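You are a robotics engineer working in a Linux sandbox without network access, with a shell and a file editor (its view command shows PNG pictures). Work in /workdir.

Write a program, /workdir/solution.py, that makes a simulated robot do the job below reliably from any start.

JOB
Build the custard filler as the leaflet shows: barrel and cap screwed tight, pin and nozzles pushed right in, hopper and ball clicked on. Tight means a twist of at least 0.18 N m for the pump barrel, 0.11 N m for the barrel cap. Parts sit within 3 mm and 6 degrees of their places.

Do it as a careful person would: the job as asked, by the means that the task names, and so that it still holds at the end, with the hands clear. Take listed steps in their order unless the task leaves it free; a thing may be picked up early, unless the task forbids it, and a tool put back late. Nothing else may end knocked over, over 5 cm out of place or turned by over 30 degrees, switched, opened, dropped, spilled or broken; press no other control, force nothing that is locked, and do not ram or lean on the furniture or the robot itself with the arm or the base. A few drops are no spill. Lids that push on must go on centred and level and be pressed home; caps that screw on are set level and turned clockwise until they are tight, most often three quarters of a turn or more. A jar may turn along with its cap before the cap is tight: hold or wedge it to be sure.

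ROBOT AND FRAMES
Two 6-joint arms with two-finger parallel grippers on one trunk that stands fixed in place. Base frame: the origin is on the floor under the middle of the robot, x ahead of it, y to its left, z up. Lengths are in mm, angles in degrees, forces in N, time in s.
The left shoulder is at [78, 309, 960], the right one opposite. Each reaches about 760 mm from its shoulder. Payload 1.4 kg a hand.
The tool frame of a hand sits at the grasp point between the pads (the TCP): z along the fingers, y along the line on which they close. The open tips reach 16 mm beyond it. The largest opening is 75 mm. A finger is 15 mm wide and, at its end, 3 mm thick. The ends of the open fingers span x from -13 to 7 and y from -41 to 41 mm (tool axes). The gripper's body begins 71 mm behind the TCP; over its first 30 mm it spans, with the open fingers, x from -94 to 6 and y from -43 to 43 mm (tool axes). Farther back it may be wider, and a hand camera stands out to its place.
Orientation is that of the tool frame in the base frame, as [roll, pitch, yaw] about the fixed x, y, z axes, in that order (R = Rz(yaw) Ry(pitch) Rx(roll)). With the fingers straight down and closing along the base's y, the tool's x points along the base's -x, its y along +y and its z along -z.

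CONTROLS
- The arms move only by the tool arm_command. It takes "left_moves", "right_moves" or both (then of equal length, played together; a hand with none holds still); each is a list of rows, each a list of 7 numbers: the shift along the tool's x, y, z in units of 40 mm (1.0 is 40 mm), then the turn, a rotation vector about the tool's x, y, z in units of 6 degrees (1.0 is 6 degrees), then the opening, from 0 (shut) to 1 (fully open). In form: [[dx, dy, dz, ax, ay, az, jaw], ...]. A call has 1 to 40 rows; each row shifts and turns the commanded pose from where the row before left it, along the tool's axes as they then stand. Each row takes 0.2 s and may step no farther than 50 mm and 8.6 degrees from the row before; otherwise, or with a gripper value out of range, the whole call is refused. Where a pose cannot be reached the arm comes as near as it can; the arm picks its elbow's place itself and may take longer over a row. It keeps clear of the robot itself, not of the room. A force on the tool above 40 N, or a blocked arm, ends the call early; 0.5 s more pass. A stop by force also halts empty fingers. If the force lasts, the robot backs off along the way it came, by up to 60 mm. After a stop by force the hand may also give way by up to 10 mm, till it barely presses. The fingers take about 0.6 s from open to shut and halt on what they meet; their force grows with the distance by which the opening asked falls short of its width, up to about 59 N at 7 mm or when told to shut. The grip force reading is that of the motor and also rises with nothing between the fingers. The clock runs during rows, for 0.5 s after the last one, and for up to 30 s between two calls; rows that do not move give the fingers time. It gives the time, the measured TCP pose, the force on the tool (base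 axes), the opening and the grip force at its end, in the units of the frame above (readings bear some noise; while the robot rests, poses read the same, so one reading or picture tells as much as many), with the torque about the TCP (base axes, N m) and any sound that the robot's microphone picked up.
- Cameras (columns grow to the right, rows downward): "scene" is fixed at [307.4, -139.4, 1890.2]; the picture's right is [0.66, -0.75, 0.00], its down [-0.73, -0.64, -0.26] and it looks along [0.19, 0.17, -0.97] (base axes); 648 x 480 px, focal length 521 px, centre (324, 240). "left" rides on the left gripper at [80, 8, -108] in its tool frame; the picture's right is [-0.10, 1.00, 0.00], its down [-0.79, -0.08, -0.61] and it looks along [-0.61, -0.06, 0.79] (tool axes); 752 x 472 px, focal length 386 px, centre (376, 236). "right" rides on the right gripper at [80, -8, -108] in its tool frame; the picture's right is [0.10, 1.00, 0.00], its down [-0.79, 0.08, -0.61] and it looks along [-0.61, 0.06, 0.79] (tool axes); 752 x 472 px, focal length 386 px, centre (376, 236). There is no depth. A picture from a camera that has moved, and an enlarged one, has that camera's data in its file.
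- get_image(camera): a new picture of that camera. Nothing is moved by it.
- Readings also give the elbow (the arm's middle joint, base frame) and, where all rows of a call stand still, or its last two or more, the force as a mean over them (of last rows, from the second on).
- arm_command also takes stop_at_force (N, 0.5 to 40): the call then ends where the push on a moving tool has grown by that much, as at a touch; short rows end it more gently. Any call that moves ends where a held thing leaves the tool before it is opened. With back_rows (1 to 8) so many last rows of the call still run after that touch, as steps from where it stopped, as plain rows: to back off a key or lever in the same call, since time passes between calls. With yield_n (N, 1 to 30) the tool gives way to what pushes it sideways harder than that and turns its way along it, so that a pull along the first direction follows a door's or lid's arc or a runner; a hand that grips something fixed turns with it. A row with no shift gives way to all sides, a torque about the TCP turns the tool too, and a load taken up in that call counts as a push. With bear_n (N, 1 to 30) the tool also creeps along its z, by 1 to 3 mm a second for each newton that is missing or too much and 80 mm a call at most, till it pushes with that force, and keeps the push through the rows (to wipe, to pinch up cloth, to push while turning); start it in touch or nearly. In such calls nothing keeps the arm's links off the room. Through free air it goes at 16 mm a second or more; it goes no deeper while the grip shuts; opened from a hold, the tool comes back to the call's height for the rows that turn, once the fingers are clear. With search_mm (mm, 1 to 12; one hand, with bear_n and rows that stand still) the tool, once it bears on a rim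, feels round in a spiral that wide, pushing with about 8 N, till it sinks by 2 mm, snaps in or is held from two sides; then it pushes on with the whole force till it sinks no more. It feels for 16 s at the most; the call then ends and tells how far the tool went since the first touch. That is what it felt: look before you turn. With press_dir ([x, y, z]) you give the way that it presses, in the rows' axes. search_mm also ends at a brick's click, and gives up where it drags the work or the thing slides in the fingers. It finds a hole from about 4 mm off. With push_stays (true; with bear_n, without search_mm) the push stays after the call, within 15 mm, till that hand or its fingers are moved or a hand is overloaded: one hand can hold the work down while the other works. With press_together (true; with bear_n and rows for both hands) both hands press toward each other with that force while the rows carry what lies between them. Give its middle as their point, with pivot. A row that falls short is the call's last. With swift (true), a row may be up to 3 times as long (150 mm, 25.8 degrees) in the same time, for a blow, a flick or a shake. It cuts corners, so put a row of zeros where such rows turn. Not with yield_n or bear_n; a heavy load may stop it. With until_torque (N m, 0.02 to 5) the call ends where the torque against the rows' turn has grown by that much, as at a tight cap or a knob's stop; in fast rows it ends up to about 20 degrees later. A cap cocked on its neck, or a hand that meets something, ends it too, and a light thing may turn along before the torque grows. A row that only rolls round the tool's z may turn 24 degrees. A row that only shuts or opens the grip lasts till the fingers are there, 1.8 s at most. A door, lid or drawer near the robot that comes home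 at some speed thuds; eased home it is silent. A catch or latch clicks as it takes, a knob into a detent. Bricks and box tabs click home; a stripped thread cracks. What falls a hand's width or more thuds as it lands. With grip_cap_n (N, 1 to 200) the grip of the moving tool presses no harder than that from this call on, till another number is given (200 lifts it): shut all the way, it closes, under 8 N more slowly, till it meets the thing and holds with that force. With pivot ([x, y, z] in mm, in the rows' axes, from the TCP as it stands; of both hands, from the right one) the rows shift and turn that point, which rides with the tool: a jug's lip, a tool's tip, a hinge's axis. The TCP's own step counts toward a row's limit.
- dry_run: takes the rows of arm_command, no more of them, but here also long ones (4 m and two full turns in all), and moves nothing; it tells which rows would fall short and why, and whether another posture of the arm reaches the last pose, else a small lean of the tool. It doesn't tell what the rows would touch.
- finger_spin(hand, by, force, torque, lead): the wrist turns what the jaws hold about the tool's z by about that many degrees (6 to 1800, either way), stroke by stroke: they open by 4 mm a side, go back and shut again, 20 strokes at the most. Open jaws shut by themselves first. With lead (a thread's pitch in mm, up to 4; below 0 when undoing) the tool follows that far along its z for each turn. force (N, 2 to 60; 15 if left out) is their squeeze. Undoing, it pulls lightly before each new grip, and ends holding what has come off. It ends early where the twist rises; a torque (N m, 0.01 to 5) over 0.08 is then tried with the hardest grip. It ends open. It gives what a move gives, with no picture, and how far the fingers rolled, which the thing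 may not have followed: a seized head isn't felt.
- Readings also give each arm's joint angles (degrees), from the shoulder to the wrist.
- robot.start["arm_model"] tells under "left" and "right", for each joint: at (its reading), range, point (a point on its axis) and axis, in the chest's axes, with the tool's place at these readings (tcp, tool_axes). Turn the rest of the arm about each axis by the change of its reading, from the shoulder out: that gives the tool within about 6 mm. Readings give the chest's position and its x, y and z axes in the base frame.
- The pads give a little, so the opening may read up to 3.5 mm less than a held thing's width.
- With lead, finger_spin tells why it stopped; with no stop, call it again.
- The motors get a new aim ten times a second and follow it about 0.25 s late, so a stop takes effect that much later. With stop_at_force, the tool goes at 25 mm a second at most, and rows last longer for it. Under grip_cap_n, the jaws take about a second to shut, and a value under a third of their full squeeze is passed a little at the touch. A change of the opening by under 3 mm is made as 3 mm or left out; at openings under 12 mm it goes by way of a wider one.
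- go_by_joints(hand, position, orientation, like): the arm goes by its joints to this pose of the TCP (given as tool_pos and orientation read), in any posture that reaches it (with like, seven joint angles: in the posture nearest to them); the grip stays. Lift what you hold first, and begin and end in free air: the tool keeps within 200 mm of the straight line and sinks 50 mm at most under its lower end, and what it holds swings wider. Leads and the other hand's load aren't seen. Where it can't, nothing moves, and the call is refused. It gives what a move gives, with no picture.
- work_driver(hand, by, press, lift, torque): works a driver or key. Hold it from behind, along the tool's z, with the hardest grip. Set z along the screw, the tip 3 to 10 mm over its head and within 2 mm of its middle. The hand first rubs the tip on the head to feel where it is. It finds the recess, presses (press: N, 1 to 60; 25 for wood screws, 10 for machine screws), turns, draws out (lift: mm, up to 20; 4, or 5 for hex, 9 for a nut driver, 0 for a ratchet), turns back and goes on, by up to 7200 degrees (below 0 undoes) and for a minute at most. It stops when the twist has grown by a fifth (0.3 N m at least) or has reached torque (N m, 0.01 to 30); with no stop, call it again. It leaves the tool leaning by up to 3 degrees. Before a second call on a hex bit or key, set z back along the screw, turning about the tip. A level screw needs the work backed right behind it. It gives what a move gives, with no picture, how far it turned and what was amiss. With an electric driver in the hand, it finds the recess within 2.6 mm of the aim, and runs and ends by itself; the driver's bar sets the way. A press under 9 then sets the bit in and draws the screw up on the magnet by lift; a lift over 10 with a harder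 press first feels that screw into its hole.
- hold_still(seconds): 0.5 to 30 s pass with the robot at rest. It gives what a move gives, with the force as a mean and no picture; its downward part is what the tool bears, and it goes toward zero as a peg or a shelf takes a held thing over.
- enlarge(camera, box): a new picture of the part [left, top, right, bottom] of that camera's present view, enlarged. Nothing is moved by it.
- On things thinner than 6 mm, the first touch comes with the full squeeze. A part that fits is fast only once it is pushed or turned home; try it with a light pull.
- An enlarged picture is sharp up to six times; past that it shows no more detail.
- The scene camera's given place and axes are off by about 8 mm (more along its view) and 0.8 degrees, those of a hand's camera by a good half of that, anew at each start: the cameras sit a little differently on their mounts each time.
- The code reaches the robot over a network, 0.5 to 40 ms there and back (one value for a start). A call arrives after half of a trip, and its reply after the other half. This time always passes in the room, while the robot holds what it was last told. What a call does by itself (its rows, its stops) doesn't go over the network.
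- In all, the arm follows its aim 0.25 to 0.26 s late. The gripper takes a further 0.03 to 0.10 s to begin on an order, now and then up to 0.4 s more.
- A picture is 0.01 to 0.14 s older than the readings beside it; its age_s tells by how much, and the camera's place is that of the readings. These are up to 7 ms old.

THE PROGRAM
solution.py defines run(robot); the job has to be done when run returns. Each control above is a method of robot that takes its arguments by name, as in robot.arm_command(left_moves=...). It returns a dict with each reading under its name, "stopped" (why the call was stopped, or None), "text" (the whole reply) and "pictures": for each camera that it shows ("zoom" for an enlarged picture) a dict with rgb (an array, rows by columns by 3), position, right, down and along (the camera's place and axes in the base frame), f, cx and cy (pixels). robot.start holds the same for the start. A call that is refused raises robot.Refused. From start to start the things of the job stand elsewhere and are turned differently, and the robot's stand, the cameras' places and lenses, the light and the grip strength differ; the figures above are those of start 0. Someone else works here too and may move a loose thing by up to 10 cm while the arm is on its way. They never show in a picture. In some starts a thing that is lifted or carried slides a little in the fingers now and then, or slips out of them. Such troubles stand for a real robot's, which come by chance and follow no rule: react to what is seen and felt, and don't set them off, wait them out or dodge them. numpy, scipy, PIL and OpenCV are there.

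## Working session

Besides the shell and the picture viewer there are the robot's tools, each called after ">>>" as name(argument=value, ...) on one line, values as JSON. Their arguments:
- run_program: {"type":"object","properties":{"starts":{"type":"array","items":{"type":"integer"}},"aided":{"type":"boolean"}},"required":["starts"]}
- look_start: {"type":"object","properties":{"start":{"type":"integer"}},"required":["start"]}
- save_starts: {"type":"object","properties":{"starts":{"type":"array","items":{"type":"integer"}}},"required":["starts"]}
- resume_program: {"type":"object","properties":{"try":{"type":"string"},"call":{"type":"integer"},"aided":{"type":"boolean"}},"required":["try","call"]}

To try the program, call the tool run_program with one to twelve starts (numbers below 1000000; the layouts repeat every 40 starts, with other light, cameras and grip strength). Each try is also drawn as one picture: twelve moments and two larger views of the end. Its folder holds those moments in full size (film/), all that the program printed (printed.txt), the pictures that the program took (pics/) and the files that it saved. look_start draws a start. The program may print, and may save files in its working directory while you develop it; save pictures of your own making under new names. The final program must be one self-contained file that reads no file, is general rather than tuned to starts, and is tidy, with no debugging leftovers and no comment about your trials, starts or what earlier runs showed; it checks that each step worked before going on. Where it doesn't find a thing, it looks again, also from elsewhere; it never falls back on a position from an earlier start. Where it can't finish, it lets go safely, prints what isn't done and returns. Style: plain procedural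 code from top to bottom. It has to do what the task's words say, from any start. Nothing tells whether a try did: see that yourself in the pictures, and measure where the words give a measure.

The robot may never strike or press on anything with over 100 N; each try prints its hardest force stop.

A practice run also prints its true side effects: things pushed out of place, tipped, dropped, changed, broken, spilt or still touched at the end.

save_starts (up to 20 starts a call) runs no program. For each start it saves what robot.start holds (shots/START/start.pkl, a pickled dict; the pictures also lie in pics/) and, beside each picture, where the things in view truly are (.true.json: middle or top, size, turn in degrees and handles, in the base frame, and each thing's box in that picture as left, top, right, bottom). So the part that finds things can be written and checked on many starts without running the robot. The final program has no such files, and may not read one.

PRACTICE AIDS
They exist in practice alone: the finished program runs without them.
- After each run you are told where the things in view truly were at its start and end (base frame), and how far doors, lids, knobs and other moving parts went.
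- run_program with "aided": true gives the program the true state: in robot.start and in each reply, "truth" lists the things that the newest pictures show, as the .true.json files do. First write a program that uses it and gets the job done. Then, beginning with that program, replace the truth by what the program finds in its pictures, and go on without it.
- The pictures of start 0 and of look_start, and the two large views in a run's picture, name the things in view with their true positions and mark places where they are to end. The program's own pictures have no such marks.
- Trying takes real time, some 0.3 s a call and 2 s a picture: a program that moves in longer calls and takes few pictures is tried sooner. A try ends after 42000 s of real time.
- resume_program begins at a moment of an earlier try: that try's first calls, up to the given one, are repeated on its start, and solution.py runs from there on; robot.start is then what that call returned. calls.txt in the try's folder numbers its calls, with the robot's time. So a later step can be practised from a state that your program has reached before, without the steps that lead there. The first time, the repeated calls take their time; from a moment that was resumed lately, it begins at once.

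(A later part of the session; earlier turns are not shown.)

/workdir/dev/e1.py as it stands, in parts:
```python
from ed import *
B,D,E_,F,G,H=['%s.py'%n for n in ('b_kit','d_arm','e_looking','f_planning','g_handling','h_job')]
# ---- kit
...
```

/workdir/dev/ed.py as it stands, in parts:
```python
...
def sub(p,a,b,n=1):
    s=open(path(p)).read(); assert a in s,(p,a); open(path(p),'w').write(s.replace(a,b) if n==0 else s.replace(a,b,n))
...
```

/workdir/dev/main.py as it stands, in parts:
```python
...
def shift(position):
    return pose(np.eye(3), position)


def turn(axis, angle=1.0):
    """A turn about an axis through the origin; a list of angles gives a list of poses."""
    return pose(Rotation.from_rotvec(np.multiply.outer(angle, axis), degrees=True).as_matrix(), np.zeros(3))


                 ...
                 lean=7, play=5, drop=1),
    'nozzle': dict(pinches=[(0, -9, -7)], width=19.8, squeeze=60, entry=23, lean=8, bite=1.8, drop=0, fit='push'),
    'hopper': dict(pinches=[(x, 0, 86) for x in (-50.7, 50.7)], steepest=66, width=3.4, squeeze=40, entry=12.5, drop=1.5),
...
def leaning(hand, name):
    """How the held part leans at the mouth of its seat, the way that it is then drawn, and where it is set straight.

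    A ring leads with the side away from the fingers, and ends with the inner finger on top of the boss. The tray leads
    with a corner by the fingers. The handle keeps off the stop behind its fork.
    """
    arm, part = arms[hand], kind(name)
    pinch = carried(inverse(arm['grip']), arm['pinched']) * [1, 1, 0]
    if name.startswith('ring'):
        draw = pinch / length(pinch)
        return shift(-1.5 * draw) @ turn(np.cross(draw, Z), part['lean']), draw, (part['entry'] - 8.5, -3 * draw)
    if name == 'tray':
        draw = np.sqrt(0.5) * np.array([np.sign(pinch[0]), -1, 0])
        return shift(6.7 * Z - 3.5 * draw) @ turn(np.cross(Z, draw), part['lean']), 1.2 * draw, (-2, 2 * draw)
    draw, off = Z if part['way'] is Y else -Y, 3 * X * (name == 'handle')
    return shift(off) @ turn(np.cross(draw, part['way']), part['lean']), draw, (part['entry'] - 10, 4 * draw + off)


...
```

```bash
cd /workdir/dev; cat src/e_looking.py; cat wrap.py go.py sm.sh lg.sh
```

```text
# ---------------------------------------------------------------- looking

BODY_MIDDLE = np.array([0, -20, 60.0])
BODY_INSIDE = filling(BODY, -99, 0, 100)
BOARD = box(-455, 475, -185, 140, -100, 0)


def camera_pose(picture):
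    return pose(np.array([picture['right'], picture['down'], picture['along']]).T, picture['position'])


def snap(camera, points=None):
    """A picture from a camera, or an enlarged one that takes in the given points."""
    if camera in arms and not arms[camera].get('rested'):
        note(controls.hold_still(seconds=0.5))
        arms[camera]['rested'] = True
    if points is None:
        picture = controls.get_image(camera=camera)['pictures'][camera]
    else:
        whole = {**world['cameras'][camera], 'pose': eye_of(camera)}
        size = np.array([whole['cx'], whole['cy']])
        pixels = project(whole, points)
        half = size * np.clip((np.ptp(pixels, axis=0) / 2 / size).max(), 0.3, 0.95)
        middle = np.clip((pixels.min(0) + pixels.max(0)) / 2, half, 2 * size - half)
        window = [int(round(edge)) for edge in (*(middle - half), *(middle + half))]
        picture = controls.enlarge(camera=camera, box=window)['pictures']['zoom']
    picture = dict(picture, pose=eye_of(camera), hand=[])
    if camera in arms:
        picture['hand'] = placed(hand_shape(arms[camera]['gap']), tool_of(camera))
    return picture


def eye_of(camera):
    return tool_of(camera) @ arms[camera]['mount'] if camera in arms else camera_pose(world['cameras'][camera])


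def corners(middle, radius):
    return middle + radius * np.vstack([np.eye(3), -np.eye(3)])


def viewpoint(hand, target, away, tilt, swing=0, roll=0):
    """A free pose from which the hand's camera sees a point past the fingers, from that far away or farther."""
    outward = target[:2] - [60, 300 * SIDE[hand]]
    facing = pointing(heading_of(outward) + swing, tilt) @ turn(Z, roll)
    for more in (0, 40, 80, -40, 130, -80, 190, 260, -120):
        tool = shift(target) @ facing @ shift(-arms[hand]['mount'][:3, 3] - (away + more) * np.array([-0.45, 0, 0.89]))
        joints = joints_for(hand, tool)
        if room_in_joints(joints) > 8 and clearance(hand, [joints], 75, things())[0] > 35:
            return tool
    return None


def find_body():
    """Seeks the body all over the scene camera's picture, by its edges."""
    picture = snap('scene')
    places = np.array([[x, y, 750.0] for x in range(150, 800, 9) for y in range(-650, 650, 9)])
    places = places[in_view(picture, places, [])]
    tiles, candidates = np.unique(places[:, :2] // 330, axis=0, return_inverse=True)[1], []
    for tile in (places[tiles == k] for k in range(tiles.max() + 1)):
        for yaw in range(0, 360, 8):
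            at = shift(tile.mean(0)) @ turn(Z, yaw)
            points, _, normals = visible_edges(picture, placed(BODY[:6], at), [], 9)
            if len(points) > 40:
                pixels = project(picture, tile[:, None] + (points - at[:3, 3]))
                scores = edge_score(picture, pixels, normals, 2) / len(points)
                candidates.append((scores.max(), shift(tile[scores.argmax()]) @ turn(Z, yaw)))
    fits = [fit([picture], BODY, at, at, [6, 6, 12, 0.5, 0.5, 3])
            for _, at in sorted(candidates, key=lambda candidate: -candidate[0])[:10]]
    at = max(fits, key=lambda result: result[1])[0]
    close = snap('scene', corners(carried(at, BODY_MIDDLE), 170))
    at, quality = fit([close], BODY, at, at, [4, 4, 12, 0.6, 0.6, 1.5])
    return shift(at[:3, 3]) @ turn(Z, heading_of(at[:, 0])), quality


def calibrate_camera(hand, pictures):
    """Finds where the camera sits on the hand, from the open fingers in its pictures."""
    arm = arms[hand]
    lines = [(np.array(edge[k:k + 2]) + [0, arm['gap'] / 2, 0]) * [1, side, 1]
             for side in (1, -1) for edge in FINGER_EDGES for k in range(len(edge) - 1)]
    shape = [dict(frame=np.eye(4), lines=lines, middle=np.zeros(3), radius=0, opaque=False)]
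    pictures = [dict(picture, pose=arm['mount'], hand=[]) for picture in pictures]
    error, quality = fit(pictures, shape, np.eye(4), arm['mount'], [4, 4, 4, 0.4, 0.4, 0.4])
    if quality > 0.35:
        arm['mount'] = inverse(error) @ arm['mount']


def calibrate_joints(views, first_guess):
    """Finds the offsets of the joint readings and the body's pose that explain the hand cameras' views of it."""
    def misfit(numbers):
        body, errors = first_guess @ shift(numbers[12:15]) @ turn(Z, numbers[15]), []
        for hand, joints, seen in views:
            eye = links(hand, joints + numbers[:12].reshape(2, 6)[list(SIDE).index(hand)])[-1] @ arms[hand]['mount']
            errors.extend(untwist(inverse(body @ shift(BODY_MIDDLE)) @ eye @ seen @ shift(BODY_MIDDLE)) * [1, 1, 1, 5, 5, 5])
        return np.r_[errors, numbers / ([1.5] * 12 + [15, 15, 15, 1.5])]

    numbers = least_squares(misfit, np.zeros(16), loss='soft_l1', f_scale=2).x
    arms['left']['offsets'], arms['right']['offsets'] = numbers[:6], numbers[6:12]
    world['body'] = world['board'] = first_guess @ shift(numbers[12:15]) @ turn(Z, numbers[15])


def nearer_hand(point):
    return min(SIDE, key=lambda hand: length(point[:2] - [60, 300 * SIDE[hand]]))


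def mind_unseen():
    """Keeps the arms as high over the board as the tallest part whose place is not known."""
    height = max(np.ptp(kind(name)['edges'][:, 2]) for name in SEATS if name not in {**world['loose'], **world['fitted']})
    world['unseen'] = placed([box(-500, 520, -200, 150, 0, height + 5)], world['board'])


def look_at(target, *view):
    """A list with an enlarged picture of a point from the nearer hand, or an empty one if that has no such view."""
    hand = nearer_hand(target)
    tool = viewpoint(hand, target, *view)
    if tool is None or arms[hand]['held']:
        return []
    if arms[hand]['jaw'] < 75:
        open_jaw(hand, 75)
    travel(hand, tool)
    return [dict(snap(hand, corners(target, 75)), wood=wood_colour(snap(hand)))]


def calibrate(hand, views, first_guess):
    """Looks at the body and the board from several sides, to correct the hand's camera and joint readings."""
    pictures, known = [], 0
    for x, *view in ((0, 400, 15), (0, 270, 45, 0, -20), (0, 290, 35, 30), (0, 290, 35, -30, 15), (0, 380, 45),
                     (0, 450, 55, 0, 20), (0, 450, 40, -20), (-220, 380, 10), (-370, 340, 20, 15), (-340, 340, 20, -20),
                     (220, 380, 10), (370, 340, 20, -15), (340, 340, 20, 20)):
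        target = carried(world['body'], BODY_MIDDLE if x == 0 else [x, 10, 20])
        tool = viewpoint(hand, target, *view) if (known < 4 if x == 0 else nearer_hand(target) == hand) else None
        if tool is None:
            continue
        travel(hand, tool)
        settle(hand, tool)
        pictures.append(dict(snap(hand), joints=arms[hand]['joints']))
        if in_view(pictures[-1], carried(world['body'], BODY_INSIDE), []).mean() < 0.4:
            continue
        seen, middle = world['body'], world['body'] @ shift(BODY_MIDDLE)
        for spread in ([6, 6, 6, 1, 1, 1] if known else [16, 16, 16, 2.5, 2.5, 2.5], [3, 3, 3, 0.7, 0.7, 0.7]):
            seen, quality = fit(pictures[-1:], BODY, seen, middle, spread)
        if quality > 0.45:
            known += 1
            views.append((hand, arms[hand]['joints'], inverse(pictures[-1]['pose']) @ seen))
            calibrate_joints(views, first_guess)
    if not views:
        raise Trouble('the %s camera does not find the body' % hand)
    calibrate_camera(hand, pictures)
    calibrate_joints(views, first_guess)
    return pictures


def wood_colour(picture):
    wood = carried(world['board'], np.mgrid[-440:450:12, -170:120:12, 0:1].reshape(3, -1).T)
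    wood = wood[in_view(picture, wood, things() + STAND)]
    return np.median(colours(picture, wood), 0) if len(wood) >= 10 else None


def likeness(picture, part):
    """A copy of the picture whose colours tell how much each pixel has the colour of a part."""
    colours(picture, Z)
    off = (picture['colours'] - picture['wood'] - part['colour']) / (0.3 * np.abs(part['colour']) + [0.07, 0.05, 0.45])
    return dict(picture, colours=np.exp(-0.5 * (off ** 2).sum(2)))


def contrast(like, part, at, places=np.zeros(3)):
    """How much more a part's colour shows inside its outline than around it, with its pose shifted to each place."""
    return sum(sign * colours(like, places[..., None, :] + carried(at, part[key])).mean(-1)
               for sign, key in ((1, 'inside'), (-1, 'around')))


def peg_shows(pictures, at):
    """How well the handle's peg and hole are found. Only they tell which way round it lies."""
    bar, *rest = kind('handle')['shape']
    return fit(pictures, rest, at, at, [0.7] * 3 + [0] * 3, placed([bar], at))[1]


def confirm(views, name, at, slope):
    """Fits a loose part in the views that show it best. Gives its pose, and how well its edges and colour agree."""
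    part, others, worths = kind(name), things([name]) + STAND, []
    shares = [in_view(picture, carried(at, part['skin']), others).mean() for picture, _ in views]
    order = np.argsort([length(picture['pose'][:3, 3] - at[:3, 3]) for picture, _ in views])
    for picture, like in [views[k] for k in order if shares[k] > max(0.6 - slope / 50, max(shares) - 0.15 - slope)][:3]:
        wide = 4 + 0.15 * length(part['skin'] - part['middle']).max() * (not worths)
        spread = [wide, wide, 1.5 + slope / 4, slope, slope, 0 if part['axis'] is Z and at[2, 2] > 0.9 else wide / 2 + slope]
        frame, sides, results = shift(carried(at, part['middle'])) @ turn(Z, heading_of(at[:, 0])), [0], []
        if name == 'handle':  # its long edges are all alike, so it is tried from side to side
            sides, spread = (0, -7, 7, -14, 14)[:3 if worths else 5], [wide, 2, 1.5 + slope / 4, slope, slope / 3, 1 + slope / 2]
        for side in sides:
            found, worth = fit([picture], part['shape'], shift(side * frame[:3, 1]) @ at, frame, spread, others)
            worth += 0.4 * (peg_shows([picture], found) - 0.3) if name == 'handle' else 0
            results.append((worth + 0.5 * contrast(like, part, found), found))
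        worth, found = max(results, key=lambda result: result[0])
        at, worths = found if worth > max(worths, default=0) else at, sorted(worths + [worth])[-2:]
    apart = distance(others, carried(at, part['skin'])).min() > -1 - slope / 2
    return at, apart * (sum(worths) + 0.1) / (len(worths) + 0.25)


def views_of(pictures, name):
    return [(picture, likeness(picture, kind(name))) for picture in pictures if picture['wood'] is not None]


def search(pictures, name, fallen):
    """Seeks a part in pictures. Gives a pose, and how well it fits.

    A part that stands on the board as it was laid out is sought by its colour. One that may have fallen is sought in
    every lie, on the table and on the body too, and by its edges as well.
    """
    part, others, views = kind(name), things([name]) + STAND, views_of(pictures, name)
    step = 90 if not fallen else 6 if name == 'handle' else 15
    facings = np.array([world['board'] @ turn(Z, yaw) @ lie for lie in part['lies'][:None if fallen else 1]
                        for yaw in range(0, 360, 360 if part['axis'] is Z and lie[2, 2] > 0.9 else step)])
    middles = facings[:, :3] @ [*part['middle'], 1]
    facings = shift(-middles * [1, 1, 0] - world['board'][2, 3] * Z) @ facings
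    places = np.mgrid[-560:580:4, -290:200:4, 0:1].reshape(3, -1).T
    inland = -distance([BOARD], places - 50 * Z)
    places = carried(world['board'], places - np.outer(12 * (inland < 0), Z))[(inland > 15) | fallen]
    for level, rise in ((6, 11.6), (30, 50)):  # on the body's plate and block
        places[distance(placed(BODY[:2], world['body']), places + level * Z) < 0, 2] += rise * fallen
    up = (middles[:, 2].min() - world['board'][2, 3]) * Z
    places = places[distance(others, places + up) > (2 if fallen else 8)]
    scores, counts = np.zeros((len(facings), len(places))), np.full(len(places), 0.3)
    for picture, like in views:
        seen = in_view(picture, places + up, others)
        counts += seen
        if not fallen:
            seen &= colours(dict(like, colours=cv2.dilate(like['colours'], np.ones((25, 25)))), places + up) > 0.4
        for facing, row in zip(facings, scores if seen.any() else ()):
            row[seen] += contrast(like, part, facing, places[seen])
            if fallen:
                centre = np.median(places[seen], 0)
                points, _, normals = visible_edges(dict(picture, hand=[]), placed(part['shape'], shift(centre) @ facing), [], 12)
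                pixels = project(picture, places[seen, None] + (points - centre))
                row[seen] += 1.5 * edge_score(picture, pixels, normals, 6) / (len(points) + 5)
    best = None, 0
    for k in peaks(places, scores.max(0) / counts, 20, 3 if fallen else 6):
        near = np.flatnonzero(length(places - places[k]) < 13)
        for way in peaks(facings[:, :3, :3].reshape(-1, 9), scores[:, near].max(1), 0.6, 4 if fallen else 2):
            at = shift(places[near[(scores[way] / counts)[near].argmax()]]) @ facings[way]
            best = max(best, confirm(views, name, at, 8 * fallen), key=lambda result: result[1])
    return best


def find_again(name, near):
    """Seeks a part in close pictures of spot after spot, the nearest first. Two views have to agree on it."""
    world['loose'].pop(name, None)
    mind_unseen()
    spots = carried(world['board'], np.mgrid[-495:530:113, -230:131:90, 10:11].reshape(3, -1).T)
    spots = np.vstack([[*near[:2], spots[0, 2]], spots])
    ways, best = ((250, 15, 0), (250, 35, 25), (250, 35, -25)), (None, 0.5)
    for count, (spot, k) in enumerate(sorted(itertools.product(spots, range(3)),
                                             key=lambda look: length(look[0] - spots[0]) + 140 * look[1])[:70]):
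        pictures = look_at(spot, *ways[k])
        at, worth = search(pictures, name, True)
        if worth > best[1]:
            middle = carried(at, kind(name)['middle'])
            more = next(filter(None, (look_at(middle, *way) for way in (ways[k - 1], ways[k - 2], (300, 22, 12), (300, 22, -12)))), [])
            results = [confirm(views_of(pictures + more, name), name, guess, 8) for guess in (at, search(more, name, True)[0])
                       if guess is not None and length(carried(guess, kind(name)['middle']) - middle) < 25]
            best = max([best] + [(at, worth * (1 if more else 0.85)) for at, worth in results], key=lambda result: result[1])
            log('  candidate', name, count, round(worth, 2), [round(result[1], 2) for result in results])  #dev
        if best[1] > max(0.59 if kind(name)['opaque'] else 0.51, 0.66 - 0.015 * count):
            break
    world['unseen'] = []
    if best[0] is None:
        raise Trouble('the %s is not to be found' % name)
    world['loose'][name] = best[0]


def get_ready():
    """Finds the body, calibrates both arms on it, and finds the parts."""
    world.update(cameras=controls.start['pictures'], loose={}, fitted={}, unseen=[], cradles=[], snaps=0, clicked=set())
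    for hand in SIDE:
        arms[hand] = dict(offsets=np.zeros(6), lag=np.array([FRICTION_LAG] * 2), jaw=75, held=None, home=True, stays=[])
    note(controls.start)
    for hand, arm in arms.items():
        arm['mount'] = inverse(tool_of(hand)) @ camera_pose(world['cameras'][hand])
    for swing in (0, -50, 45):
        for hand in SIDE:
            set_aim(hand, HOME + [swing, 0, 0, 0, 0, 0])
        at, quality = find_body()
        if quality > 0.42:
            break
    else:
        raise Trouble('the filler body is not to be seen')
    for hand in SIDE if swing else ():
        set_aim(hand, HOME)
    world.update(body=at, board=at, body_in_scene=at, body_lost=False)
    mind_unseen()
    views = []
    pictures = {hand: calibrate(hand, views, at) for hand in SIDE}
    for hand, arm in arms.items():
        for picture in pictures[hand]:
            tool = links(hand, picture['joints'] + arm['offsets'])[-1]
            picture.update(pose=tool @ arm['mount'], hand=placed(hand_shape(75), tool))
            picture['wood'] = wood_colour(picture)
    doubtful = {}
    for name in sorted(SEATS, key=lambda name: list(KIT).index(name.split()[0])):  # the plainest first
        found, worth = search(pictures['left'] + pictures['right'], name, False)
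        (world['loose'] if worth > 0.63 else doubtful)[name] = world['board'] if found is None else found
    for name, guess in doubtful.items():
        find_again(name, carried(guess, kind(name)['middle']))
    world['cradles'] = things(['body'] + [name for name in SEATS if not kind(name)['rest']])
    world['unseen'] = []


"""dev wrapper: logs calls, draws fits, saves state for resuming"""
import os, sys, pickle, time, traceback, glob, json
import numpy as np, cv2
import main as m, dv
class Rob:
    def __init__(s,robot,n=0): s.r=robot; s.start=robot.start; s.Refused=robot.Refused; s.n=n; s.t=robot.start.get('time',0); s.log=[]; s.truth=robot.start.get('truth')
    def __getattr__(s,name):
        def f(**k):
            r=getattr(s.r,name)(**k)
            if name!='dry_run': s.n+=1
            s.t=r.get('time',s.t)
            if r.get('truth'): s.truth=r['truth']
            if r.get('stopped'): log('STOPPED',r['stopped'])
            for l in r.get('text','').split('\n'):
                if any(w in l for w in ('sound','hear','click','thud','crack','leant')): log('SOUND',l)
            for p in r.get('pictures',{}).values():
                p['n']=s.n
                if name in('get_image','enlarge'): os.makedirs('my',exist_ok=True); cv2.imwrite('my/%d.png'%s.n,p['rgb'][...,::-1],[cv2.IMWRITE_PNG_COMPRESSION,1])
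            s.log.append((s.n,name,k,{a:b for a,b in r.items() if a!='pictures'}))
            return r
        return f
T0=time.time()
def log(*a):
    with open('dev.txt','a') as f: print('[%d %.0fs r%.0f]'%(m.controls.n,m.controls.t,time.time()-T0),*a,file=f)
def name_of(shape):
    return 'body' if shape is m.BODY else next((k for k,v in m.KIT.items() if v['shape'] is shape),'other')
def pretty(T): return m.untwist(T).round(1)
FITS=[]; quiet=[0]
def hook():
    fit=m.fit
    def fit2(pictures,shape,guess,frame,spread,blockers=()):
        at,q=fit(pictures,shape,guess,frame,spread,blockers)
        if not quiet[0]:
            log('  fit',name_of(shape),[p.get('n') for p in pictures],'q %.2f'%q,'d',m.untwist(m.inverse(frame)@at@m.inverse(guess)@frame).round(1))
            FITS.append(([{k:v for k,v in p.items() if k in('n','f','cx','cy','pose','hand')} for p in pictures],name_of(shape),shape,guess,frame,spread,blockers,at,q))
        return at,q
    m.fit=fit2
    for fn in ('search','find_body'):
        def w(f,fn):
            def g(*a,**k):
                quiet[0]+=1
                try: r=f(*a,**k)
                finally: quiet[0]-=1
                log(' ',fn,a[1:2],'%.2f'%r[1],None if r[0] is None else pretty(m.inverse(m.world.get('board',np.eye(4)))@r[0]))
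                if a and r[0] is not None and r[1]>0.5: FITS.append(([{k:v for k,v in p.items() if k in('n','f','cx','cy','pose','hand')} for p in a[0]],a[1],m.kind(a[1])['shape'],r[0],r[0],None,m.things([a[1]]),r[0],r[1]))
                return r
            return g
        setattr(m,fn,w(getattr(m,fn),fn))
    m.log=log; m.save=save; m.truth=truth; m.pretty=pretty
def save(tag):
    w={k:v for k,v in m.world.items() if k!='cameras'}; w['cameras']={c:{a:b for a,b in p.items() if a!='rgb'} for c,p in m.world['cameras'].items()}
    pickle.dump((w,m.arms),open('state_%d.pkl'%m.controls.n,'wb')); log('STATE',tag)
def truth(*names):
    t={}
    for x in m.controls.truth or []: t.setdefault(x['name'],[]).append(x)
    if 'filler body' not in t: return
    b=t['filler body'][0]; B=m.shift(b['centre'])@m.turn(m.Z,b['yaw'])@m.shift([-2.5,45,-103])
    key={'tray':'drip','lid':'hopper top','ball':'ball'}
    names=[key.get(n.split()[0],n.split()[0]) for n in names]
    log('TRUTH body',b['centre'],b['yaw'],b['tilt'],[(x['name'],(m.carried(m.inverse(B),x['centre'])).round().astype(int).tolist(),round(x['yaw']-b['yaw']),x['tilt']) for n in t for x in t[n] if n!='filler body' and abs(m.carried(m.inverse(B),x['centre'])[0])<140 and (not names or any(w in n for w in names))])
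def begin(robot,resume=None):
    m.controls=Rob(robot,resume[1] if resume else 0); hook()
    if resume:
        w,a=pickle.load(open(glob.glob('/workdir/runs/%03d_start%s/state_%d.pkl'%(resume[0],resume[2] if len(resume)>2 else '*',resume[1]))[0],'rb')); m.world.update(at_work=True,snaps=0,clicked=set(),cradles=[],body_lost=False,done=list(w['fitted']),body_in_scene=w['board']); m.world.update(w); m.arms.update(a); [(x.setdefault('stays',[]),x.setdefault('lean',np.eye(4))) for x in a.values()]; m.world['body']=m.twist(m.untwist(m.world['body']))
def end():
    pickle.dump(FITS,open('fits.pkl','wb')); pickle.dump(m.controls.log,open('log.pkl','wb'))
def guarded(f):
    try: f()
    except Exception: log(traceback.format_exc()); print(traceback.format_exc()[-200:])
    finally: end()
NAMES={'ring':'seal ring','cone':'valve cone','barrel':'pump barrel','spring':'return spring','piston':'piston','cap':'barrel cap','collar':'dose collar','handle':'pump handle','pin':'pivot pin','ball':'ball grip','tray':'drip catcher','nozzle':'filling nozzle','hopper':'custard hopper','lid':'hopper top'}
def centre(name):
    p=m.outline(m.kind(name)['shape'],np.array([300.,200,100]),1)[0]; c=(p.min(0)+p.max(0))/2
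    if name=='lid': c[2]=15
    return c
def verr_of(tr,name,at):
    """measured minus true centre, body frame; at is in the body frame"""
    b=[x for x in tr or [] if x['name']=='filler body']; c=[x for x in tr or [] if x['name']==NAMES[name.split()[0]]]
    if not b or not c: return ''
    B=m.shift(b[0]['centre'])@m.turn(m.Z,b[0]['yaw'])@m.shift([-2.5,45,-103])
    return min((m.carried(at,centre(name))-m.carried(m.inverse(B),x['centre']) for x in c),key=m.length).round(1)
def verr(name,at): return 'verr %s'%verr_of(m.controls.truth,name,at)
m.verr=verr
def compare(name,tag):
    at=m.inverse(m.world['body'])@m.world['loose'][name]; tr=m.controls.truth or []
    c=[x for x in tr if x['name']==NAMES[name.split()[0]]]; p=m.carried(m.world['loose'][name],centre(name))
    c=min(c,key=lambda x:m.length(x['centre']-p),default=None); ax=m.world['loose'][name][:3,1 if m.kind(name)['axis'] is m.Y else 2]
    log('CMP',tag,name,'est',p.round(),'tilt',round(np.degrees(np.arccos(ax[2]))),'head',round(np.degrees(np.arctan2(ax[1],ax[0]))),'true',c and (c['centre'],c['tilt'],c['yaw']))
def drop_test(name,where,height,rescue=True):
    log('DROPTEST',name,where,height)
    try:
        hand,place=m.pick(name); arm=m.arms[hand]
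        rng=np.random.default_rng(m.controls.n)
        spots=[m.carried(m.world['body'],[x,-80,0]) for x in (-60,-20,60,0)] if where=='plate' else sorted([p[:3,3] for p in m.free_places(name,yaws=(0,))],key=lambda p:m.length(p-m.held_pose(hand)[:3,3])+rng.random()*150)
        for s in spots:
            tool=m.shift(s+height*m.Z-m.held_pose(hand)[:3,3])@m.tool_of(hand); j=m.joints_for(hand,tool)
            if m.room_in_joints(j)>3 and m.clearance(hand,[j],arm['gap'],m.things(),m.load_of(hand))[0]>8: m.travel(hand,tool); break
        near=m.carried(m.held_pose(hand),m.kind(name)['middle']); log('drop at',near.round())
        m.let_go(hand); save('dropped '+name)
        m.find_again(name,near); compare(name,'found'); save('found '+name)
        for k in range(4*rescue):
            hand,place=m.pick(name)
            if place is None: log('RESCUED',name,k); m.put_aside(hand); break
            m.set_down(hand,place); m.snap(hand); compare(name,'set')
    except Exception:
        log('FAILED',name,traceback.format_exc()[-300:]); save('failed')
        try:
            m.ease_off()
            for hand in m.SIDE:
                if m.arms[hand]['held']: m.let_go(hand)
        except Exception: log(traceback.format_exc()[-300:])
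"""go.py RUN CALL 'python code' : writes the dev solution (self-contained unless it resumes); go.py alone: the whole job"""
import sys, subprocess
subprocess.run(['python3','/workdir/dev/build.py'],check=True)
if len(sys.argv)==1: sys.argv+=['-','0','m.job_with_saves()']
res=None if sys.argv[1]=='-' else (int(sys.argv[1].split('.')[0]),int(sys.argv[2]))+tuple(sys.argv[1].split('.')[1:])
body=''.join('    '+l+'\n' for l in sys.argv[3].split('\n'))
if sys.argv[3]=='m.job_with_saves()':
    body="    g=m.get_ready; m.get_ready=lambda:(g(),save('ready')); m.run(m.controls)\n"
main=open('/workdir/dev/main.py').read(); wrap=open('/workdir/dev/wrap.py').read().replace('import main as m, dv','import main as m')
open('/workdir/solution.py','w').write("import sys, types\nfor n,s in (('main',%r),('wrap',%r)):\n    sys.modules[n]=types.ModuleType(n); exec(compile(s,'/workdir/dev/'+n+'.py','exec'),sys.modules[n].__dict__)\nfrom wrap import *\nfrom main import *\nfrom wrap import log\ndef job():\n"%(main,wrap)+body+"def run(robot):\n    begin(robot,%r); guarded(job)\n"%(res,))
#!/bin/bash
# sm.sh RUN : one-line timeline and the troubles of each start of a run
for d in /workdir/runs/$(printf %03d $1)_start*; do echo "== $(basename $d)"; 
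grep "STATE" $d/dev.txt | grep -v "entered\|trouble\|STATE set" | sed 's/\[\([0-9]*\) \([0-9]*\)s r[0-9]*\] STATE \(.*\)/\3@\1/' | tr '\n' ' '; echo
grep "TROUBLE\|STOPPED\|Error\|thud\|crack\|Trouble:" $d/dev.txt | cut -c1-140; tail -1 $d/dev.txt | cut -c1-24; done
#!/bin/bash
# lg.sh RUN [grep -v pattern]
cat /workdir/runs/$(printf %03d ${1%.*})_start$( [[ $1 == *.* ]] && echo ${1#*.} || echo '*')/dev.txt | grep -v "${2:-    glide}" | sed 's/ r[0-9]*\]/]/; s/  */ /g; s/\[ /[/g; s/ \]/]/g'
```

```bash
cd /workdir/dev; ./lg.sh 65.16 "    glide\|  fit\|    trim" | awk -F'[][ ]' '$2>=1136 && $2<=1480' | cut -c1-170 | head -150
```

```text
[1136 1409s] look tray 
[1136 1409s] SEATED tray 0.72 [-1.1 1.1 0.3 1.8 -0.2 -0.4] verr [0.2 0.1 0.3]
[1136 1409s] TRUTH body [511.0, 34.0, 855.0] -91.0 0 [('drip catcher', [59, -91, 21], 1, 0)]
[1136 1409s] STATE tray
[1136 1409s] grasp nozzle 1 right tilt 46 3.25 True
[1146 1420s] pick miss [0.1 -1.4 0.3 0.3 -0. 0.1]
[1148 1422s] gap 18.3 for 19.8 [-1.2 -0.7 0.4 0.2 -0.3 0.3]
[1151 1425s] pinch nozzle 1 [0.2 0.3 -0.3]
[1155 1430s] look nozzle 1 [-2.1 -87.2 23.1 -0.5 0.4 0.7] verr [-1.4 -0.8 -0.1]
[1161 1435s] look nozzle 1 [-1.7 -30.9 1.7 -7.8 0.6 0.] verr [-1.2 -0.3 -0.1]
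[1166 1439s] look nozzle 1 [-1.3 -30.8 2.3 -7.8 0.6 -0.1] verr [-0.9 -0.2 -0.5]
[1171 1443s] look nozzle 1 [-0.5 -33.8 0.5 -8.1 0.1 0.2] verr [-1. -0.2 -0.3]
[1172 1446s] dip 0.0 [0.1 -23.3 -4.2 -9.6 -0.7 0.9]
[1173 1447s] wipe [-0.1 -22.9 -0.3 -9.8 -0.6 0.5]
[1174 1450s] straight [1.1 -22.3 -5.7 -2.4 -0.9 0.7]
[1175 1455s] rock [1.7 -21.3 -6.2 -1.3 -0.6 0.3]
[1178 1456s] look nozzle 1 [-0.3 -24.7 -6.6 -1.5 -0.9 0.6] verr [-0.5 -1.3 -0.5]
[1184 1461s] look nozzle 1 [2.9 -30.7 0.1 -7.9 0. -0.2] verr [-0.8 -1.2 -0.7]
[1189 1465s] look nozzle 1 [-0.2 -33.7 0.1 -8. 0.1 -0.1] verr [-0.9 -1.1 -0.7]
[1190 1467s] dip 0.0 [0.2 -23. -3.6 -9.4 -0.7 0.5]
[1191 1469s] wipe [0.5 -22.1 -0.2 -9.6 -0.8 0.4]
[1192 1472s] straight [1.4 -21.9 -5.8 -2.4 -1.3 0.7]
[1193 1476s] rock [1.9 -20.9 -6.6 -1. -0.7 0.3]
[1196 1477s] look nozzle 1 [0. -24.3 -6.7 -1.2 -1. 0.6] verr [-1.2 -0.9 -0.7]
[1202 1482s] look nozzle 1 [2. -29.2 -1.3 -7.7 0.3 -0.4] verr [-0.6 -0.6 -0.1]
[1207 1486s] look nozzle 1 [-1.2 -32. -1.2 -8. 0.2 -0.] verr [-0.8 -0.4 -0.9]
[1208 1489s] dip 1.2 [0.3 -23. -4.6 -9.5 -0.8 0.5]
[1209 1491s] wipe [0.2 -21.9 0.1 -9.3 -0.6 0.4]
[1210 1494s] straight [0.9 -22.2 -6. -2.2 -1.3 0.8]
[1211 1498s] rock [1.8 -21.2 -6.7 -1.2 -0.7 0.3]
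[1214 1499s] look nozzle 1 [0.1 -24. -6.7 -1.2 -1. 0.6] verr [-1.2 -0.6 -0.7]
[1220 1504s] look nozzle 1 [1.1 -29.6 1.2 -7.8 0.3 -0.5] verr [-0.6 -1. -0.6]
[1221 1507s] dip -1.2 [0.4 -22.9 -2.1 -9.4 -0.4 0.7]
[1222 1508s] wipe [0. -22.7 0.5 -9.5 -0.3 0.5]
[1223 1511s] straight [0.2 -22.2 -5.9 -2.2 -1.1 0.8]
[1224 1516s] rock [1.4 -20.9 -6.7 -0.8 -0.4 0.3]
[1227 1517s] look nozzle 1 [-0.4 -24.2 -6.7 -1. -0.7 0.7] verr [-0.6 -0.8 -0.7]
[1233 1522s] look nozzle 1 [3.7 -28.7 0.9 -7.8 0.5 -0.3] verr [-0.9 -1.2 0.]
[1238 1526s] look nozzle 1 [-0.7 -34.6 -3.9 -8.6 -0.3 0.2] verr [-0.3 -1. -0.5]
[1243 1530s] look nozzle 1 [0.1 -32.5 -0. -7.9 0.1 -0.1] verr [-0.5 -0.9 -0.8]
[1244 1533s] dip 0.0 [0.2 -22.7 -0.5 -9.3 -0.5 0.7]
[1245 1534s] wipe [-0. -22.4 0.7 -9.3 -0.2 0.3]
[1246 1537s] straight [1.1 -22. -5.9 -2.3 -0.9 0.7]
[1247 1541s] rock [1.6 -21.1 -6.5 -0.9 -0.7 0.2]
[1250 1542s] look nozzle 1 [0. -24. -6.7 -1.1 -1. 0.5] verr [-1.2 -0.6 -0.7]
[1256 1548s] look nozzle 1 [0.4 -29.4 -1.2 -7.6 0.6 0.] verr [-1.1 -0.8 -0.1]
[1257 1550s] dip 2.4 [0.3 -23.2 -4.5 -9.2 -0.7 0.3]
[1258 1552s] wipe [0.9 -23.1 -2.2 -9.4 -0.9 0.3]
[1259 1555s] straight [1.2 -22.2 -6.1 -2.2 -1.2 0.9]
[1260 1559s] rock [1.8 -21.1 -6.5 -0.7 -0.6 0.2]
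[1263 1560s] look nozzle 1 [-0.3 -24. -6.8 -0.9 -0.9 0.6] verr [-0.5 -1.6 0.1]
[1269 1566s] look nozzle 1 [3.6 -30.9 1. -7.7 0.2 -0.5] verr [-1.1 -1.4 0.2]
[1274 1570s] look nozzle 1 [1.3 -33.2 0.4 -8.1 -0.1 -0.] verr [-0.3 -0.6 -0.3]
[1279 1574s] look nozzle 1 [-0.8 -34. 4.6 -8. 0.2 0.4] verr [-0.3 -1.4 -0.2]
[1284 1578s] look nozzle 1 [0.2 -31.9 2.2 -8.2 -0.1 0.1] verr [-0.4 -0.4 -0.5]
[1285 1580s] dip -2.4 [0.4 -19.6 2. -8.5 -0.3 0.4]
[1286 1582s] wipe [0.4 -19.8 2.7 -8.6 -0.2 0.2]
[1287 1584s] straight [0.4 -18.6 0.2 -1.4 -0.6 0.3]
[1290 1585s] look nozzle 1 [-0.1 -19.8 -0. -1.4 -0.7 0.4] verr [-0.3 -1.4 0.]
[1290 1585s] STATE entered nozzle 1
[1294 1598s] holding [8.9 -4.5 5.7 0.7 1.3 -0.5] [1.4 -1.2 28.3]
[1295 1603s] rock [1.2 -17.7 -1. -0.2 -0.4 -0.1]
[1298 1604s] look nozzle 1 [-0.1 -20.2 -0.3 -0.3 -0.4 0.3] verr [-0.3 -1.8 -0.6]
[1298 1604s] PUSH 4 [-0.1 -20.2 -0.3 -0.3 -0.4 0.3] [-4.35 0.59 1.69] 28.0
[1298 1604s] TRUTH body [511.0, 34.0, 855.0] -91.0 0 [('filling nozzle', [35, -93, 44], 0, 90)]
[1299 1609s] rock [-0.5 -19.4 0.3 -0.2 -0.2 0.1]
[1302 1610s] look nozzle 1 [-0.1 -20.1 -0.3 -0.3 -0.3 0.2] verr [-0.3 -1.7 -0.7]
[1302 1610s] PUSH 8 [-0.1 -20.1 -0.3 -0.3 -0.3 0.2] [-9.17 -0.31 1.6] 53.0
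[1302 1610s] TRUTH body [511.0, 34.0, 855.0] -91.0 0 [('filling nozzle', [35, -93, 44], 0, 90)]
[1303 1615s] rock [-0.6 -17.6 0.3 0.3 0.1 -0.1]
[1306 1616s] look nozzle 1 [0.1 -17.4 0.2 0.2 0.2 -0.1] verr [-0.3 -1. -0.2]
[1306 1616s] PUSH 12 [0.1 -17.4 0.2 0.2 0.2 -0.1] [-11.91 -0.66 0.16] 77.0
[1306 1616s] TRUTH body [511.0, 34.0, 855.0] -91.0 0 [('filling nozzle', [35, -91, 44], 0, 90)]
[1307 1621s] rock [0.1 -12.6 0.4 0.9 0.5 -0.5]
[1310 1622s] look nozzle 1 [-0.3 -13.8 -0.1 0.7 0.4 -0.3] verr [-0.6 -0.4 -0.8]
[1310 1622s] PUSH 16 [-0.3 -13.8 -0.1 0.7 0.4 -0.3] [-14.43 -0.62 -1.18] 101.0
[1310 1622s] TRUTH body [512.0, 34.0, 855.0] -91.0 0 [('filling nozzle', [35, -88, 44], 0, 91)]
[1311 1627s] rock [0.6 -2.2 0.6 1.9 1.4 -1.1]
[1314 1628s] look nozzle 1 [-0.3 -2.5 -0.5 1.6 1.4 -1.] verr [-0.7 -0.1 -0.4]
[1314 1628s] PUSH 20 [-0.3 -2.5 -0.5 1.6 1.4 -1.] [-14.76 1.62 -3.46] 123.0
[1314 1628s] TRUTH body [512.0, 34.0, 855.0] -91.0 0 [('filling nozzle', [35, -77, 43], -1, 92)]
[1315 1634s] rock [0.9 2.2 0.1 1.1 0.1 -0.5]
[1318 1635s] look nozzle 1 [-0.3 -0.5 0.1 0.3 0.1 -0.1] verr [-0.4 -1.1 -0.4]
[1318 1635s] PUSH 24 [-0.3 -0.5 0.1 0.3 0.1 -0.1] [-22.82 0.27 -0.44] 153.0
[1318 1635s] TRUTH body [512.0, 34.0, 855.0] -91.0 0 [('filling nozzle', [35, -74, 44], 0, 90)]
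[1319 1640s] rock [0.2 0.7 0.4 0.3 0.1 -0.1]
[1322 1641s] look nozzle 1 [-0.1 -0.1 -0. 0.2 0. -0.1] verr [-1.2 -0.8 -0.5]
[1322 1641s] PUSH 27 [-0.1 -0.1 -0. 0.2 0. -0.1] [-27.43 -0.22 1.14] 175.0
[1322 1641s] TRUTH body [512.0, 34.0, 855.0] -91.0 0 [('filling nozzle', [36, -74, 44], 0, 90)]
[1329 1656s] TRUTH body [512.0, 34.0, 855.0] -91.0 0 [('filling nozzle', [35, -74, 44], 0, 90)]
[1329 1656s] STATE nozzle 1
[1329 1656s] grasp nozzle 2 right tilt 46 3.19 True
[1339 1668s] pick miss [0.9 0.5 -0.8 -0.1 0.1 -0.2]
[1341 1670s] gap 18.4 for 19.8 [0.8 0.5 -0.7 -0.1 0.1 -0.2]
[1344 1672s] pinch nozzle 2 [0.2 -1.9 0.1]
[1348 1678s] look nozzle 2 [1.8 -84.4 26.2 1. 0.2 -1.2] verr [-1.1 -1.9 -0.5]
[1354 1683s] look nozzle 2 [-2.5 -34.6 1.8 -8.5 0.5 -0.2] verr [-1.2 -2.9 0.3]
[1359 1687s] look nozzle 2 [0. -33.3 -0.6 -7.9 0.2 0.1] verr [-0.5 -3.6 0.6]
[1360 1690s] dip 0.0 [0.4 -23.3 0.6 -9. -0.7 0.5]
[1361 1691s] wipe [0.8 -21.6 2.3 -8.9 -0.5 0.3]
[1362 1694s] straight [1. -20.6 -0.4 -1. -1.1 0.4]
[1365 1695s] look nozzle 2 [-0. -22.2 -0.1 -0.7 -1.3 0.4] verr [-1.2 -3.7 0.7]
[1371 1700s] look nozzle 2 [-0.5 -30. 1.6 -7.4 0.2 -0.1] verr [-1. -3.4 0.7]
[1372 1703s] dip 0.0 [0.2 -23.4 0.9 -9.1 -0.4 0.5]
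[1373 1704s] wipe [0.9 -21. 3.4 -8.9 -0.2 0.2]
[1374 1707s] straight [0.6 -20.2 0.4 -1.3 -1.1 0.3]
[1377 1708s] look nozzle 2 [-0. -21.6 0.2 -1.1 -1.3 0.3] verr [-1.3 -2.1 0.2]
[1383 1713s] look nozzle 2 [0.1 -31.5 -0.7 -7.9 0.5 0.] verr [-0.5 -1.8 0.5]
[1384 1716s] dip 1.2 [0.7 -24.7 -4.4 -9.5 -0.5 0.3]
[1385 1718s] wipe [1. -24.8 -1.7 -9.9 -0.8 0.4]
[1386 1720s] straight [1.2 -24. -5.7 -2.2 -1.3 0.5]
[1387 1725s] rock [2.2 -23. -6.6 -0.7 -0.4 0.1]
[1390 1726s] look nozzle 2 [0.3 -25.4 -6.6 0.1 -0.7 0.4] verr [-1. -2.9 -0.]
[1396 1731s] look nozzle 2 [3.2 -30.8 0.2 -8.2 0.1 -0.4] verr [-0.4 -2.2 0.5]
[1401 1735s] look nozzle 2 [-0.4 -32.6 2.2 -7.8 -0. 0.1] verr [-0.9 -1.9 0.4]
[1402 1738s] dip -1.2 [0.7 -21.4 2.3 -9.2 -0.8 0.5]
[1403 1739s] wipe [0.5 -21.2 2.7 -9. -0.3 0.1]
[1404 1742s] straight [0.8 -20.7 0.1 -1.3 -0.9 0.2]
[1407 1743s] look nozzle 2 [-0.1 -21.9 0.2 -1. -1.1 0.3] verr [-1.4 -2.4 0.2]
[1413 1748s] look nozzle 2 [1.5 -31.8 0.1 -8.1 0.4 -0.4] verr [-1.2 -2.2 0.4]
[1414 1751s] dip 0.0 [0.4 -25. -3.9 -9.8 -0.6 0.5]
[1415 1752s] wipe [0.4 -24.9 -2.6 -9.9 -0.6 0.4]
[1416 1755s] straight [0.9 -24.3 -5.3 -2.5 -1.2 0.6]
[1417 1760s] rock [1.4 -23.2 -6.3 -0.9 -0.4 0.1]
[1420 1761s] look nozzle 2 [-0.9 -25.4 -6.5 -0.5 -0.6 0.4] verr [-1.1 -2.9 0.3]
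[1426 1766s] look nozzle 2 [1.3 -29.8 -1.3 -8. 0.5 -0.4] verr [-0.3 -2.1 0.9]
[1431 1770s] look nozzle 2 [-1.7 -32.2 -0.4 -7.3 0.2 -0.1] verr [-1.3 -2.6 0.6]
[1436 1774s] look nozzle 2 [-0.5 -33.6 -3.6 -8.4 -0.2 0.2] verr [-1. -1.9 0.8]
[1437 1776s] dip 2.4 [-0.4 -24.3 -4.1 -9.8 -1. 0.6]
[1438 1778s] wipe [-0.3 -24.5 -3.4 -9.8 -0.7 0.3]
[1439 1781s] straight [0.5 -23.5 -5.7 -2.5 -1.5 0.7]
[1440 1786s] rock [1.2 -22.5 -6.1 -0.9 -0.6 0.2]
[1443 1787s] look nozzle 2 [-0.4 -25.4 -6.5 -0.8 -0.9 0.4] verr [-0.7 -2.9 0.4]
[1449 1792s] look nozzle 2 [0.7 -28.2 4.7 -7.6 0.3 -0.2] verr [-0.9 -1.6 -0.2]
[1454 1796s] look nozzle 2 [1.9 -35. 1.2 -8.6 -0.3 -0.2] verr [-0.7 -2.3 0.6]
[1455 1799s] dip -2.4 [1.5 -24.4 -2.3 -9.6 -0.6 0.7]
[1456 1800s] wipe [0.9 -24. -0.4 -9.7 -0.4 0.3]
[1457 1803s] straight [1.5 -22.8 -5.5 -2. -1.5 0.7]
[1458 1808s] rock [1.8 -22.7 -6.2 -0.8 -0.5 0.4]
[1461 1809s] look nozzle 2 [0.3 -25.5 -6.4 -0.8 -0.7 0.5] verr [-1. -3. 0.4]
[1467 1814s] look nozzle 2 [3.7 -30.1 0.3 -7.7 0.4 -0.2] verr [-0.9 -2.5 0.4]
[1472 1818s] look nozzle 2 [1.1 -33.2 -0.7 -8.1 -0.2 -0.] verr [-0.5 -2.5 0.6]
[1473 1820s] dip 0.0 [0.2 -24.6 -4. -9.9 -0.8 0.5]
[1474 1822s] wipe [0.4 -24.5 -2.4 -9.7 -0.7 0.5]
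[1475 1825s] straight [1.1 -23.6 -5.7 -2.3 -1.4 0.7]
[1476 1830s] rock [1.5 -23. -6.3 -1.1 -0.6 0.3]
[1479 1831s] look nozzle 2 [0.2 -25.4 -6.5 -0.7 -0.7 0.5] verr [-1.1 -2.9 0.3]
[1480 1832s] TROUBLE the nozzle 2 does not go into its seat 
[1480 1832s] STATE trouble
```

```bash
cd /workdir/dev; ./sm.sh 65; ./lg.sh 65.16 "    glide\|  fit\|    trim" | awk -F'[][ ]' '$2>=60 && $2<=225' | cut -c1-170 | head -90
```

```text
== 065_start14
ready@88 ring 1@186 ring 2@231 cone 1@279 cone 2@352 barrel@561 spring@597 piston@636 cap@850 collar@895 
[183 255s r367] STOPPED stopped in row 3 (left hand): the held thing left the tool; the commanded pose is now the measured one
[378 479s r648] TROUBLE the barrel has left the fingers 
[822 1035s r1438] STOPPED stopped in row 12 (right hand): the held thing left the tool; the commanded pose is now the measured one
[903 1123s r1589] TROUBLE the handle is out of reach 
[906 1132s r1602] TROUBLE the handle is out of reach 
[909 1142s r1616] TROUBLE the handle is out of reach 
[912 1151s r1629] TROUBLE the handle is out of reach 
[915 1160s r1643] TROUBLE the handle is out of reach 
[918 1169s r1657] TROUBLE the handle is out of reach 
[921 1178s r1664]     gl
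== 065_start15
ready@75 ring 1@123 ring 2@182 cone 1@221 cone 2@263 barrel@500 spring@538 piston@584 cap@760 collar@799 handle@864 
[959 1188s r1937] TROUBLE the pin has left the fingers 
[979 1216s r1999] TROUBLE the pin does not sit right 
[1087 1318s r2148] TROUBLE the pin cannot be taken up 
[1195 1415s r2301] TROUBLE the pin cannot be taken up 
[1273 1489s r2432] TROUBLE there is no room for the right hand on the body 
[1276 1492s r2446] TROUBLE there is no room for the right hand on the body 
[1282 1498s r2463]     g
== 065_start16
ready@75 ring 1@223 ring 2@267 cone 1@305 cone 2@350 barrel@523 spring@578 piston@627 cap@800 collar@848 handle@908 pin@1015 ball@1071 tray@1136 nozzle 1@1329 nozzle 2@1534 hopper@1583 lid@1641 
[1480 1832s r3748] TROUBLE the nozzle 2 does not go into its seat 
[1644 2028s r4252]     g
== 065_start18
ready@75 ring 1@115 ring 2@160 cone 1@197 cone 2@239 barrel@639 spring@675 piston@719 cap@901 collar@942 handle@998 
[590 746s r1141] TROUBLE the barrel does not screw tight 
[1068 1296s r2135] TROUBLE the pin has left the fingers 
[1088 1324s r2188] TROUBLE the pin does not sit right 
[1121 1358s r2241] TROUBLE there is no room for the right hand on the body 
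[1124 1361s r2253] TROUBLE there is no room for the right hand on the body 
[1127 1364s r2267] TROUBLE there is no room for the right hand on the body 
[1130 1367s r2279] TROUBLE there is no room for the right hand on the body 
[1136 1372s r2297]     g
[75 111s] search ('hopper',) 0.79 [-389.7 70.6 3.5 0. 0. 0.]
[75 111s] search ('lid',) 0.78 [-237. 69.6 -3.3 0. 0. 0.]
[75 111s] search ('tray',) 0.87 [226.5 88.3 -2.5 0. 0. 0.3]
[75 111s] search ('handle',) 0.79 [318.6 90.6 12.4 0. 0. 0.5]
[75 111s] search ('cap',) 0.85 [-306.9 -42.4 -2.4 0. 0. 0.]
[75 111s] search ('ball',) 0.76 [343.4 4.4 -2.1 0. 0. 0.]
[75 111s] search ('ring 1',) 0.74 [-329.9 -125.7 2.9 0. 0. 0.]
[75 111s] search ('ring 2',) 0.69 [-402.9 -130.6 6.5 0. 0. 0.]
[75 111s] search ('collar',) 0.84 [266.2 3.9 -1.8 0. 0. 0.]
[75 111s] search ('cone 1',) 0.92 [-2.453e+02 -1.343e+02 -1.000e-01 0.000e+00 0.000e+00 0.000e+00]
[75 111s] search ('cone 2',) 0.88 [-184.6 -133.8 -0.5 0. 0. 0.]
[75 111s] search ('pin',) 0.77 [3.535e+02 -1.065e+02 1.940e+01 0.000e+00 0.000e+00 2.000e-01]
[75 111s] search ('nozzle 1',) 0.77 [2.049e+02 -7.300e+01 2.040e+01 0.000e+00 0.000e+00 -1.000e-01]
[75 111s] search ('nozzle 2',) 0.72 [277.1 -79.5 20.1 0. 0. -0.8]
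[75 111s] search ('piston',) 0.87 [-215.1 -43.3 -0.8 0. 0. 0.]
[75 111s] search ('spring',) 0.75 [1.961e+02 1.300e+01 1.000e-01 0.000e+00 0.000e+00 0.000e+00]
[75 111s] search ('barrel',) 0.77 [-400.5 -41.5 -3.2 0. 0. 0.]
[75 111s] STATE ready
[75 111s] grasp ring 1 left tilt 30 3.23 True
[86 151s] pick miss [3.4 2.2 0.8 -0.5 0.6 0.3]
[88 154s] gap 5.7 for 6 [3.4 2.3 0.7 -0.6 0.6 0.3]
[91 156s] pinch ring 1 [0.3 -3.8 -2.4]
[96 162s] grasp ring 1 left tilt 30 3.23 True
[106 172s] pick miss [0.9 0.9 -0.3 -0.1 0.2 -0.1]
[108 175s] gap 4.8 for 6 [0.8 0.9 -0.4 -0.1 0.2 -0.1]
[111 177s] pinch ring 1 [0.5 -3.7 0.7]
[115 182s] look ring 1 [-2.1 -45.7 64.3 0.2 0.1 0.2] verr [0.5 -0.2 1.]
[121 188s] look ring 1 [-0.1 -0.2 31.9 2.2 8. 0.2] verr [-0.2 -1. 1.5]
[124 192s] dip 0.0 [1.8 -0.5 19.6 1.4 7.8 -0.2]
[125 194s] wipe [-0.9 1.2 15.7 2. 7. -0.6]
[126 196s] straight [1. 1.2 16.4 0.6 0.5 0.2]
[129 197s] look ring 1 [0.5 1. 14.2 -13.3 2.4 0.6] verr [-0. 1.3 -0.2]
[129 197s] STATE entered ring 1
[135 202s] look ring 1 
[135 202s] SEATED ring 1 0.78 [0.4 0.3 11.4 -19.4 2.7 -0.] verr [-0.1 1.2 -0.2]
[140 207s] look ring 1 
[140 207s] SEATED ring 1 0.73 [0.3 0.5 11.5 -19.8 2.8 -0.] verr [-0.2 1.4 -0.]
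[145 215s] look ring 1 
[151 220s] look ring 1 
[153 224s] ring push [-0.1 -1. -0.] [-85.1 2.2 99.9 -9.4 135. 10.2] [0.6 4.5 22.5]
[157 226s] look ring 1 
[157 226s] SEATED ring 1 0.65 [1.1 0.1 11.1 -12. 15.4 -2.3] verr [1.5 1.4 -0.4]
[162 233s] look ring 1 
[162 233s] SEATED ring 1 0.74 [0.3 0.2 11.6 -11.7 15.5 0.] verr [0.7 1.4 0.1]
[167 240s] look ring 1 
[173 245s] look ring 1 
[175 249s] ring push [-0.8 -0.6 -0.] [-79. -1.3 94. -109.1 90.3 44.1] [0.7 5.2 16.7]
[179 251s] look ring 1 
[179 251s] SEATED ring 1 0.77 [0.5 -0.9 10.2 -1.1 -13.5 0.] verr [-0.2 -0.4 0.8]
[184 256s] look ring 1 
[184 256s] SEATED ring 1 0.79 [0.6 0.4 9.8 -1.2 -13.7 -0.] verr [-0.1 0.9 0.4]
[189 262s] look ring 1 
[195 268s] look ring 1 
[197 272s] ring push [1. -0.1 -0.] [-74.3 -2.8 91.6 -112.1 93.1 47.4] [4.1 2.9 14.1]
[201 274s] look ring 1 
[201 274s] SEATED ring 1 0.77 [0.6 -1.1 9.3 -2.1 -12.3 0.] verr [0. -0.5 0.9]
[206 279s] look ring 1 
[206 279s] SEATED ring 1 0.79 [0.7 0.1 8.9 -2.2 -12.6 -0.] verr [0.1 0.7 0.5]
[211 286s] look ring 1 
[217 292s] look ring 1 
[219 296s] ring push [1. -0.2 -0.] [-75.7 -6.7 87.7 -102.7 102.5 41.5] [3.9 -1.3 10.1]
[223 298s] look ring 1 
[223 298s] SEATED ring 1 0.76 [0.6 -0.1 0.6 0.1 0.1 0.] verr [-0.1 0.3 0.3]
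[223 298s] TRUTH body [510.0, 34.0, 855.0] -91.0 0 [('seal ring', [-79, 0, 66], -24, 0)]
[223 298s] STATE ring 1
[223 298s] grasp ring 2 left tilt 46 3.11 True
```

```bash
cd /workdir/dev; cp -r src src_v13; cat ed.py; python3 - <<'E'
from ed import *
sub('g_handling', """    with a corner by the fingers. The handle keeps off the stop behind its fork.""", """    with a corner by the fingers. A nozzle leans about its tip. The handle keeps off the stop behind its fork.""")
sub('g_handling', """    draw, off = Z if part['way'] is Y else -Y, 3 * X * (name == 'handle')
    return shift(off) @ turn(np.cross(draw, part['way']), part['lean']), draw, (part['entry'] - 10, 4 * draw + off)
""", """    if name.startswith('nozzle'):
        return shift(3 * Z) @ turn(X, -part['lean']), Z, (part['entry'] - 10, 4 * Z)
    off = 3 * X * (name == 'handle')
    return shift(off) @ turn(X, part['lean']), -Y, (part['entry'] - 10, off - 4 * Y)
""")
sub('f_planning', "entry=23, lean=8, bite=1.8, drop=0, fit='push'),", "entry=23, lean=8, bite=0.2, play=2.6, drop=0, fit='push'),")
E
python3 -c "
import numpy as np
X,Y,Z=np.eye(3)
print(np.cross(Z,Y), np.cross(-Y,-Z))"
```

```text
def path(p): return '/workdir/dev/src/'+p+('' if p.endswith('.py') else '.py')
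def sub(p,a,b,n=1):
    s=open(path(p)).read(); assert a in s,(p,a); open(path(p),'w').write(s.replace(a,b) if n==0 else s.replace(a,b,n))
def between(p,a,b,new):
    s=open(path(p)).read(); i=s.index(a); j=s.index(b,i) if b else len(s); open(path(p),'w').write(s[:i]+new+s[j:])
[-1.  0.  0.] [1. 0. 0.]
```

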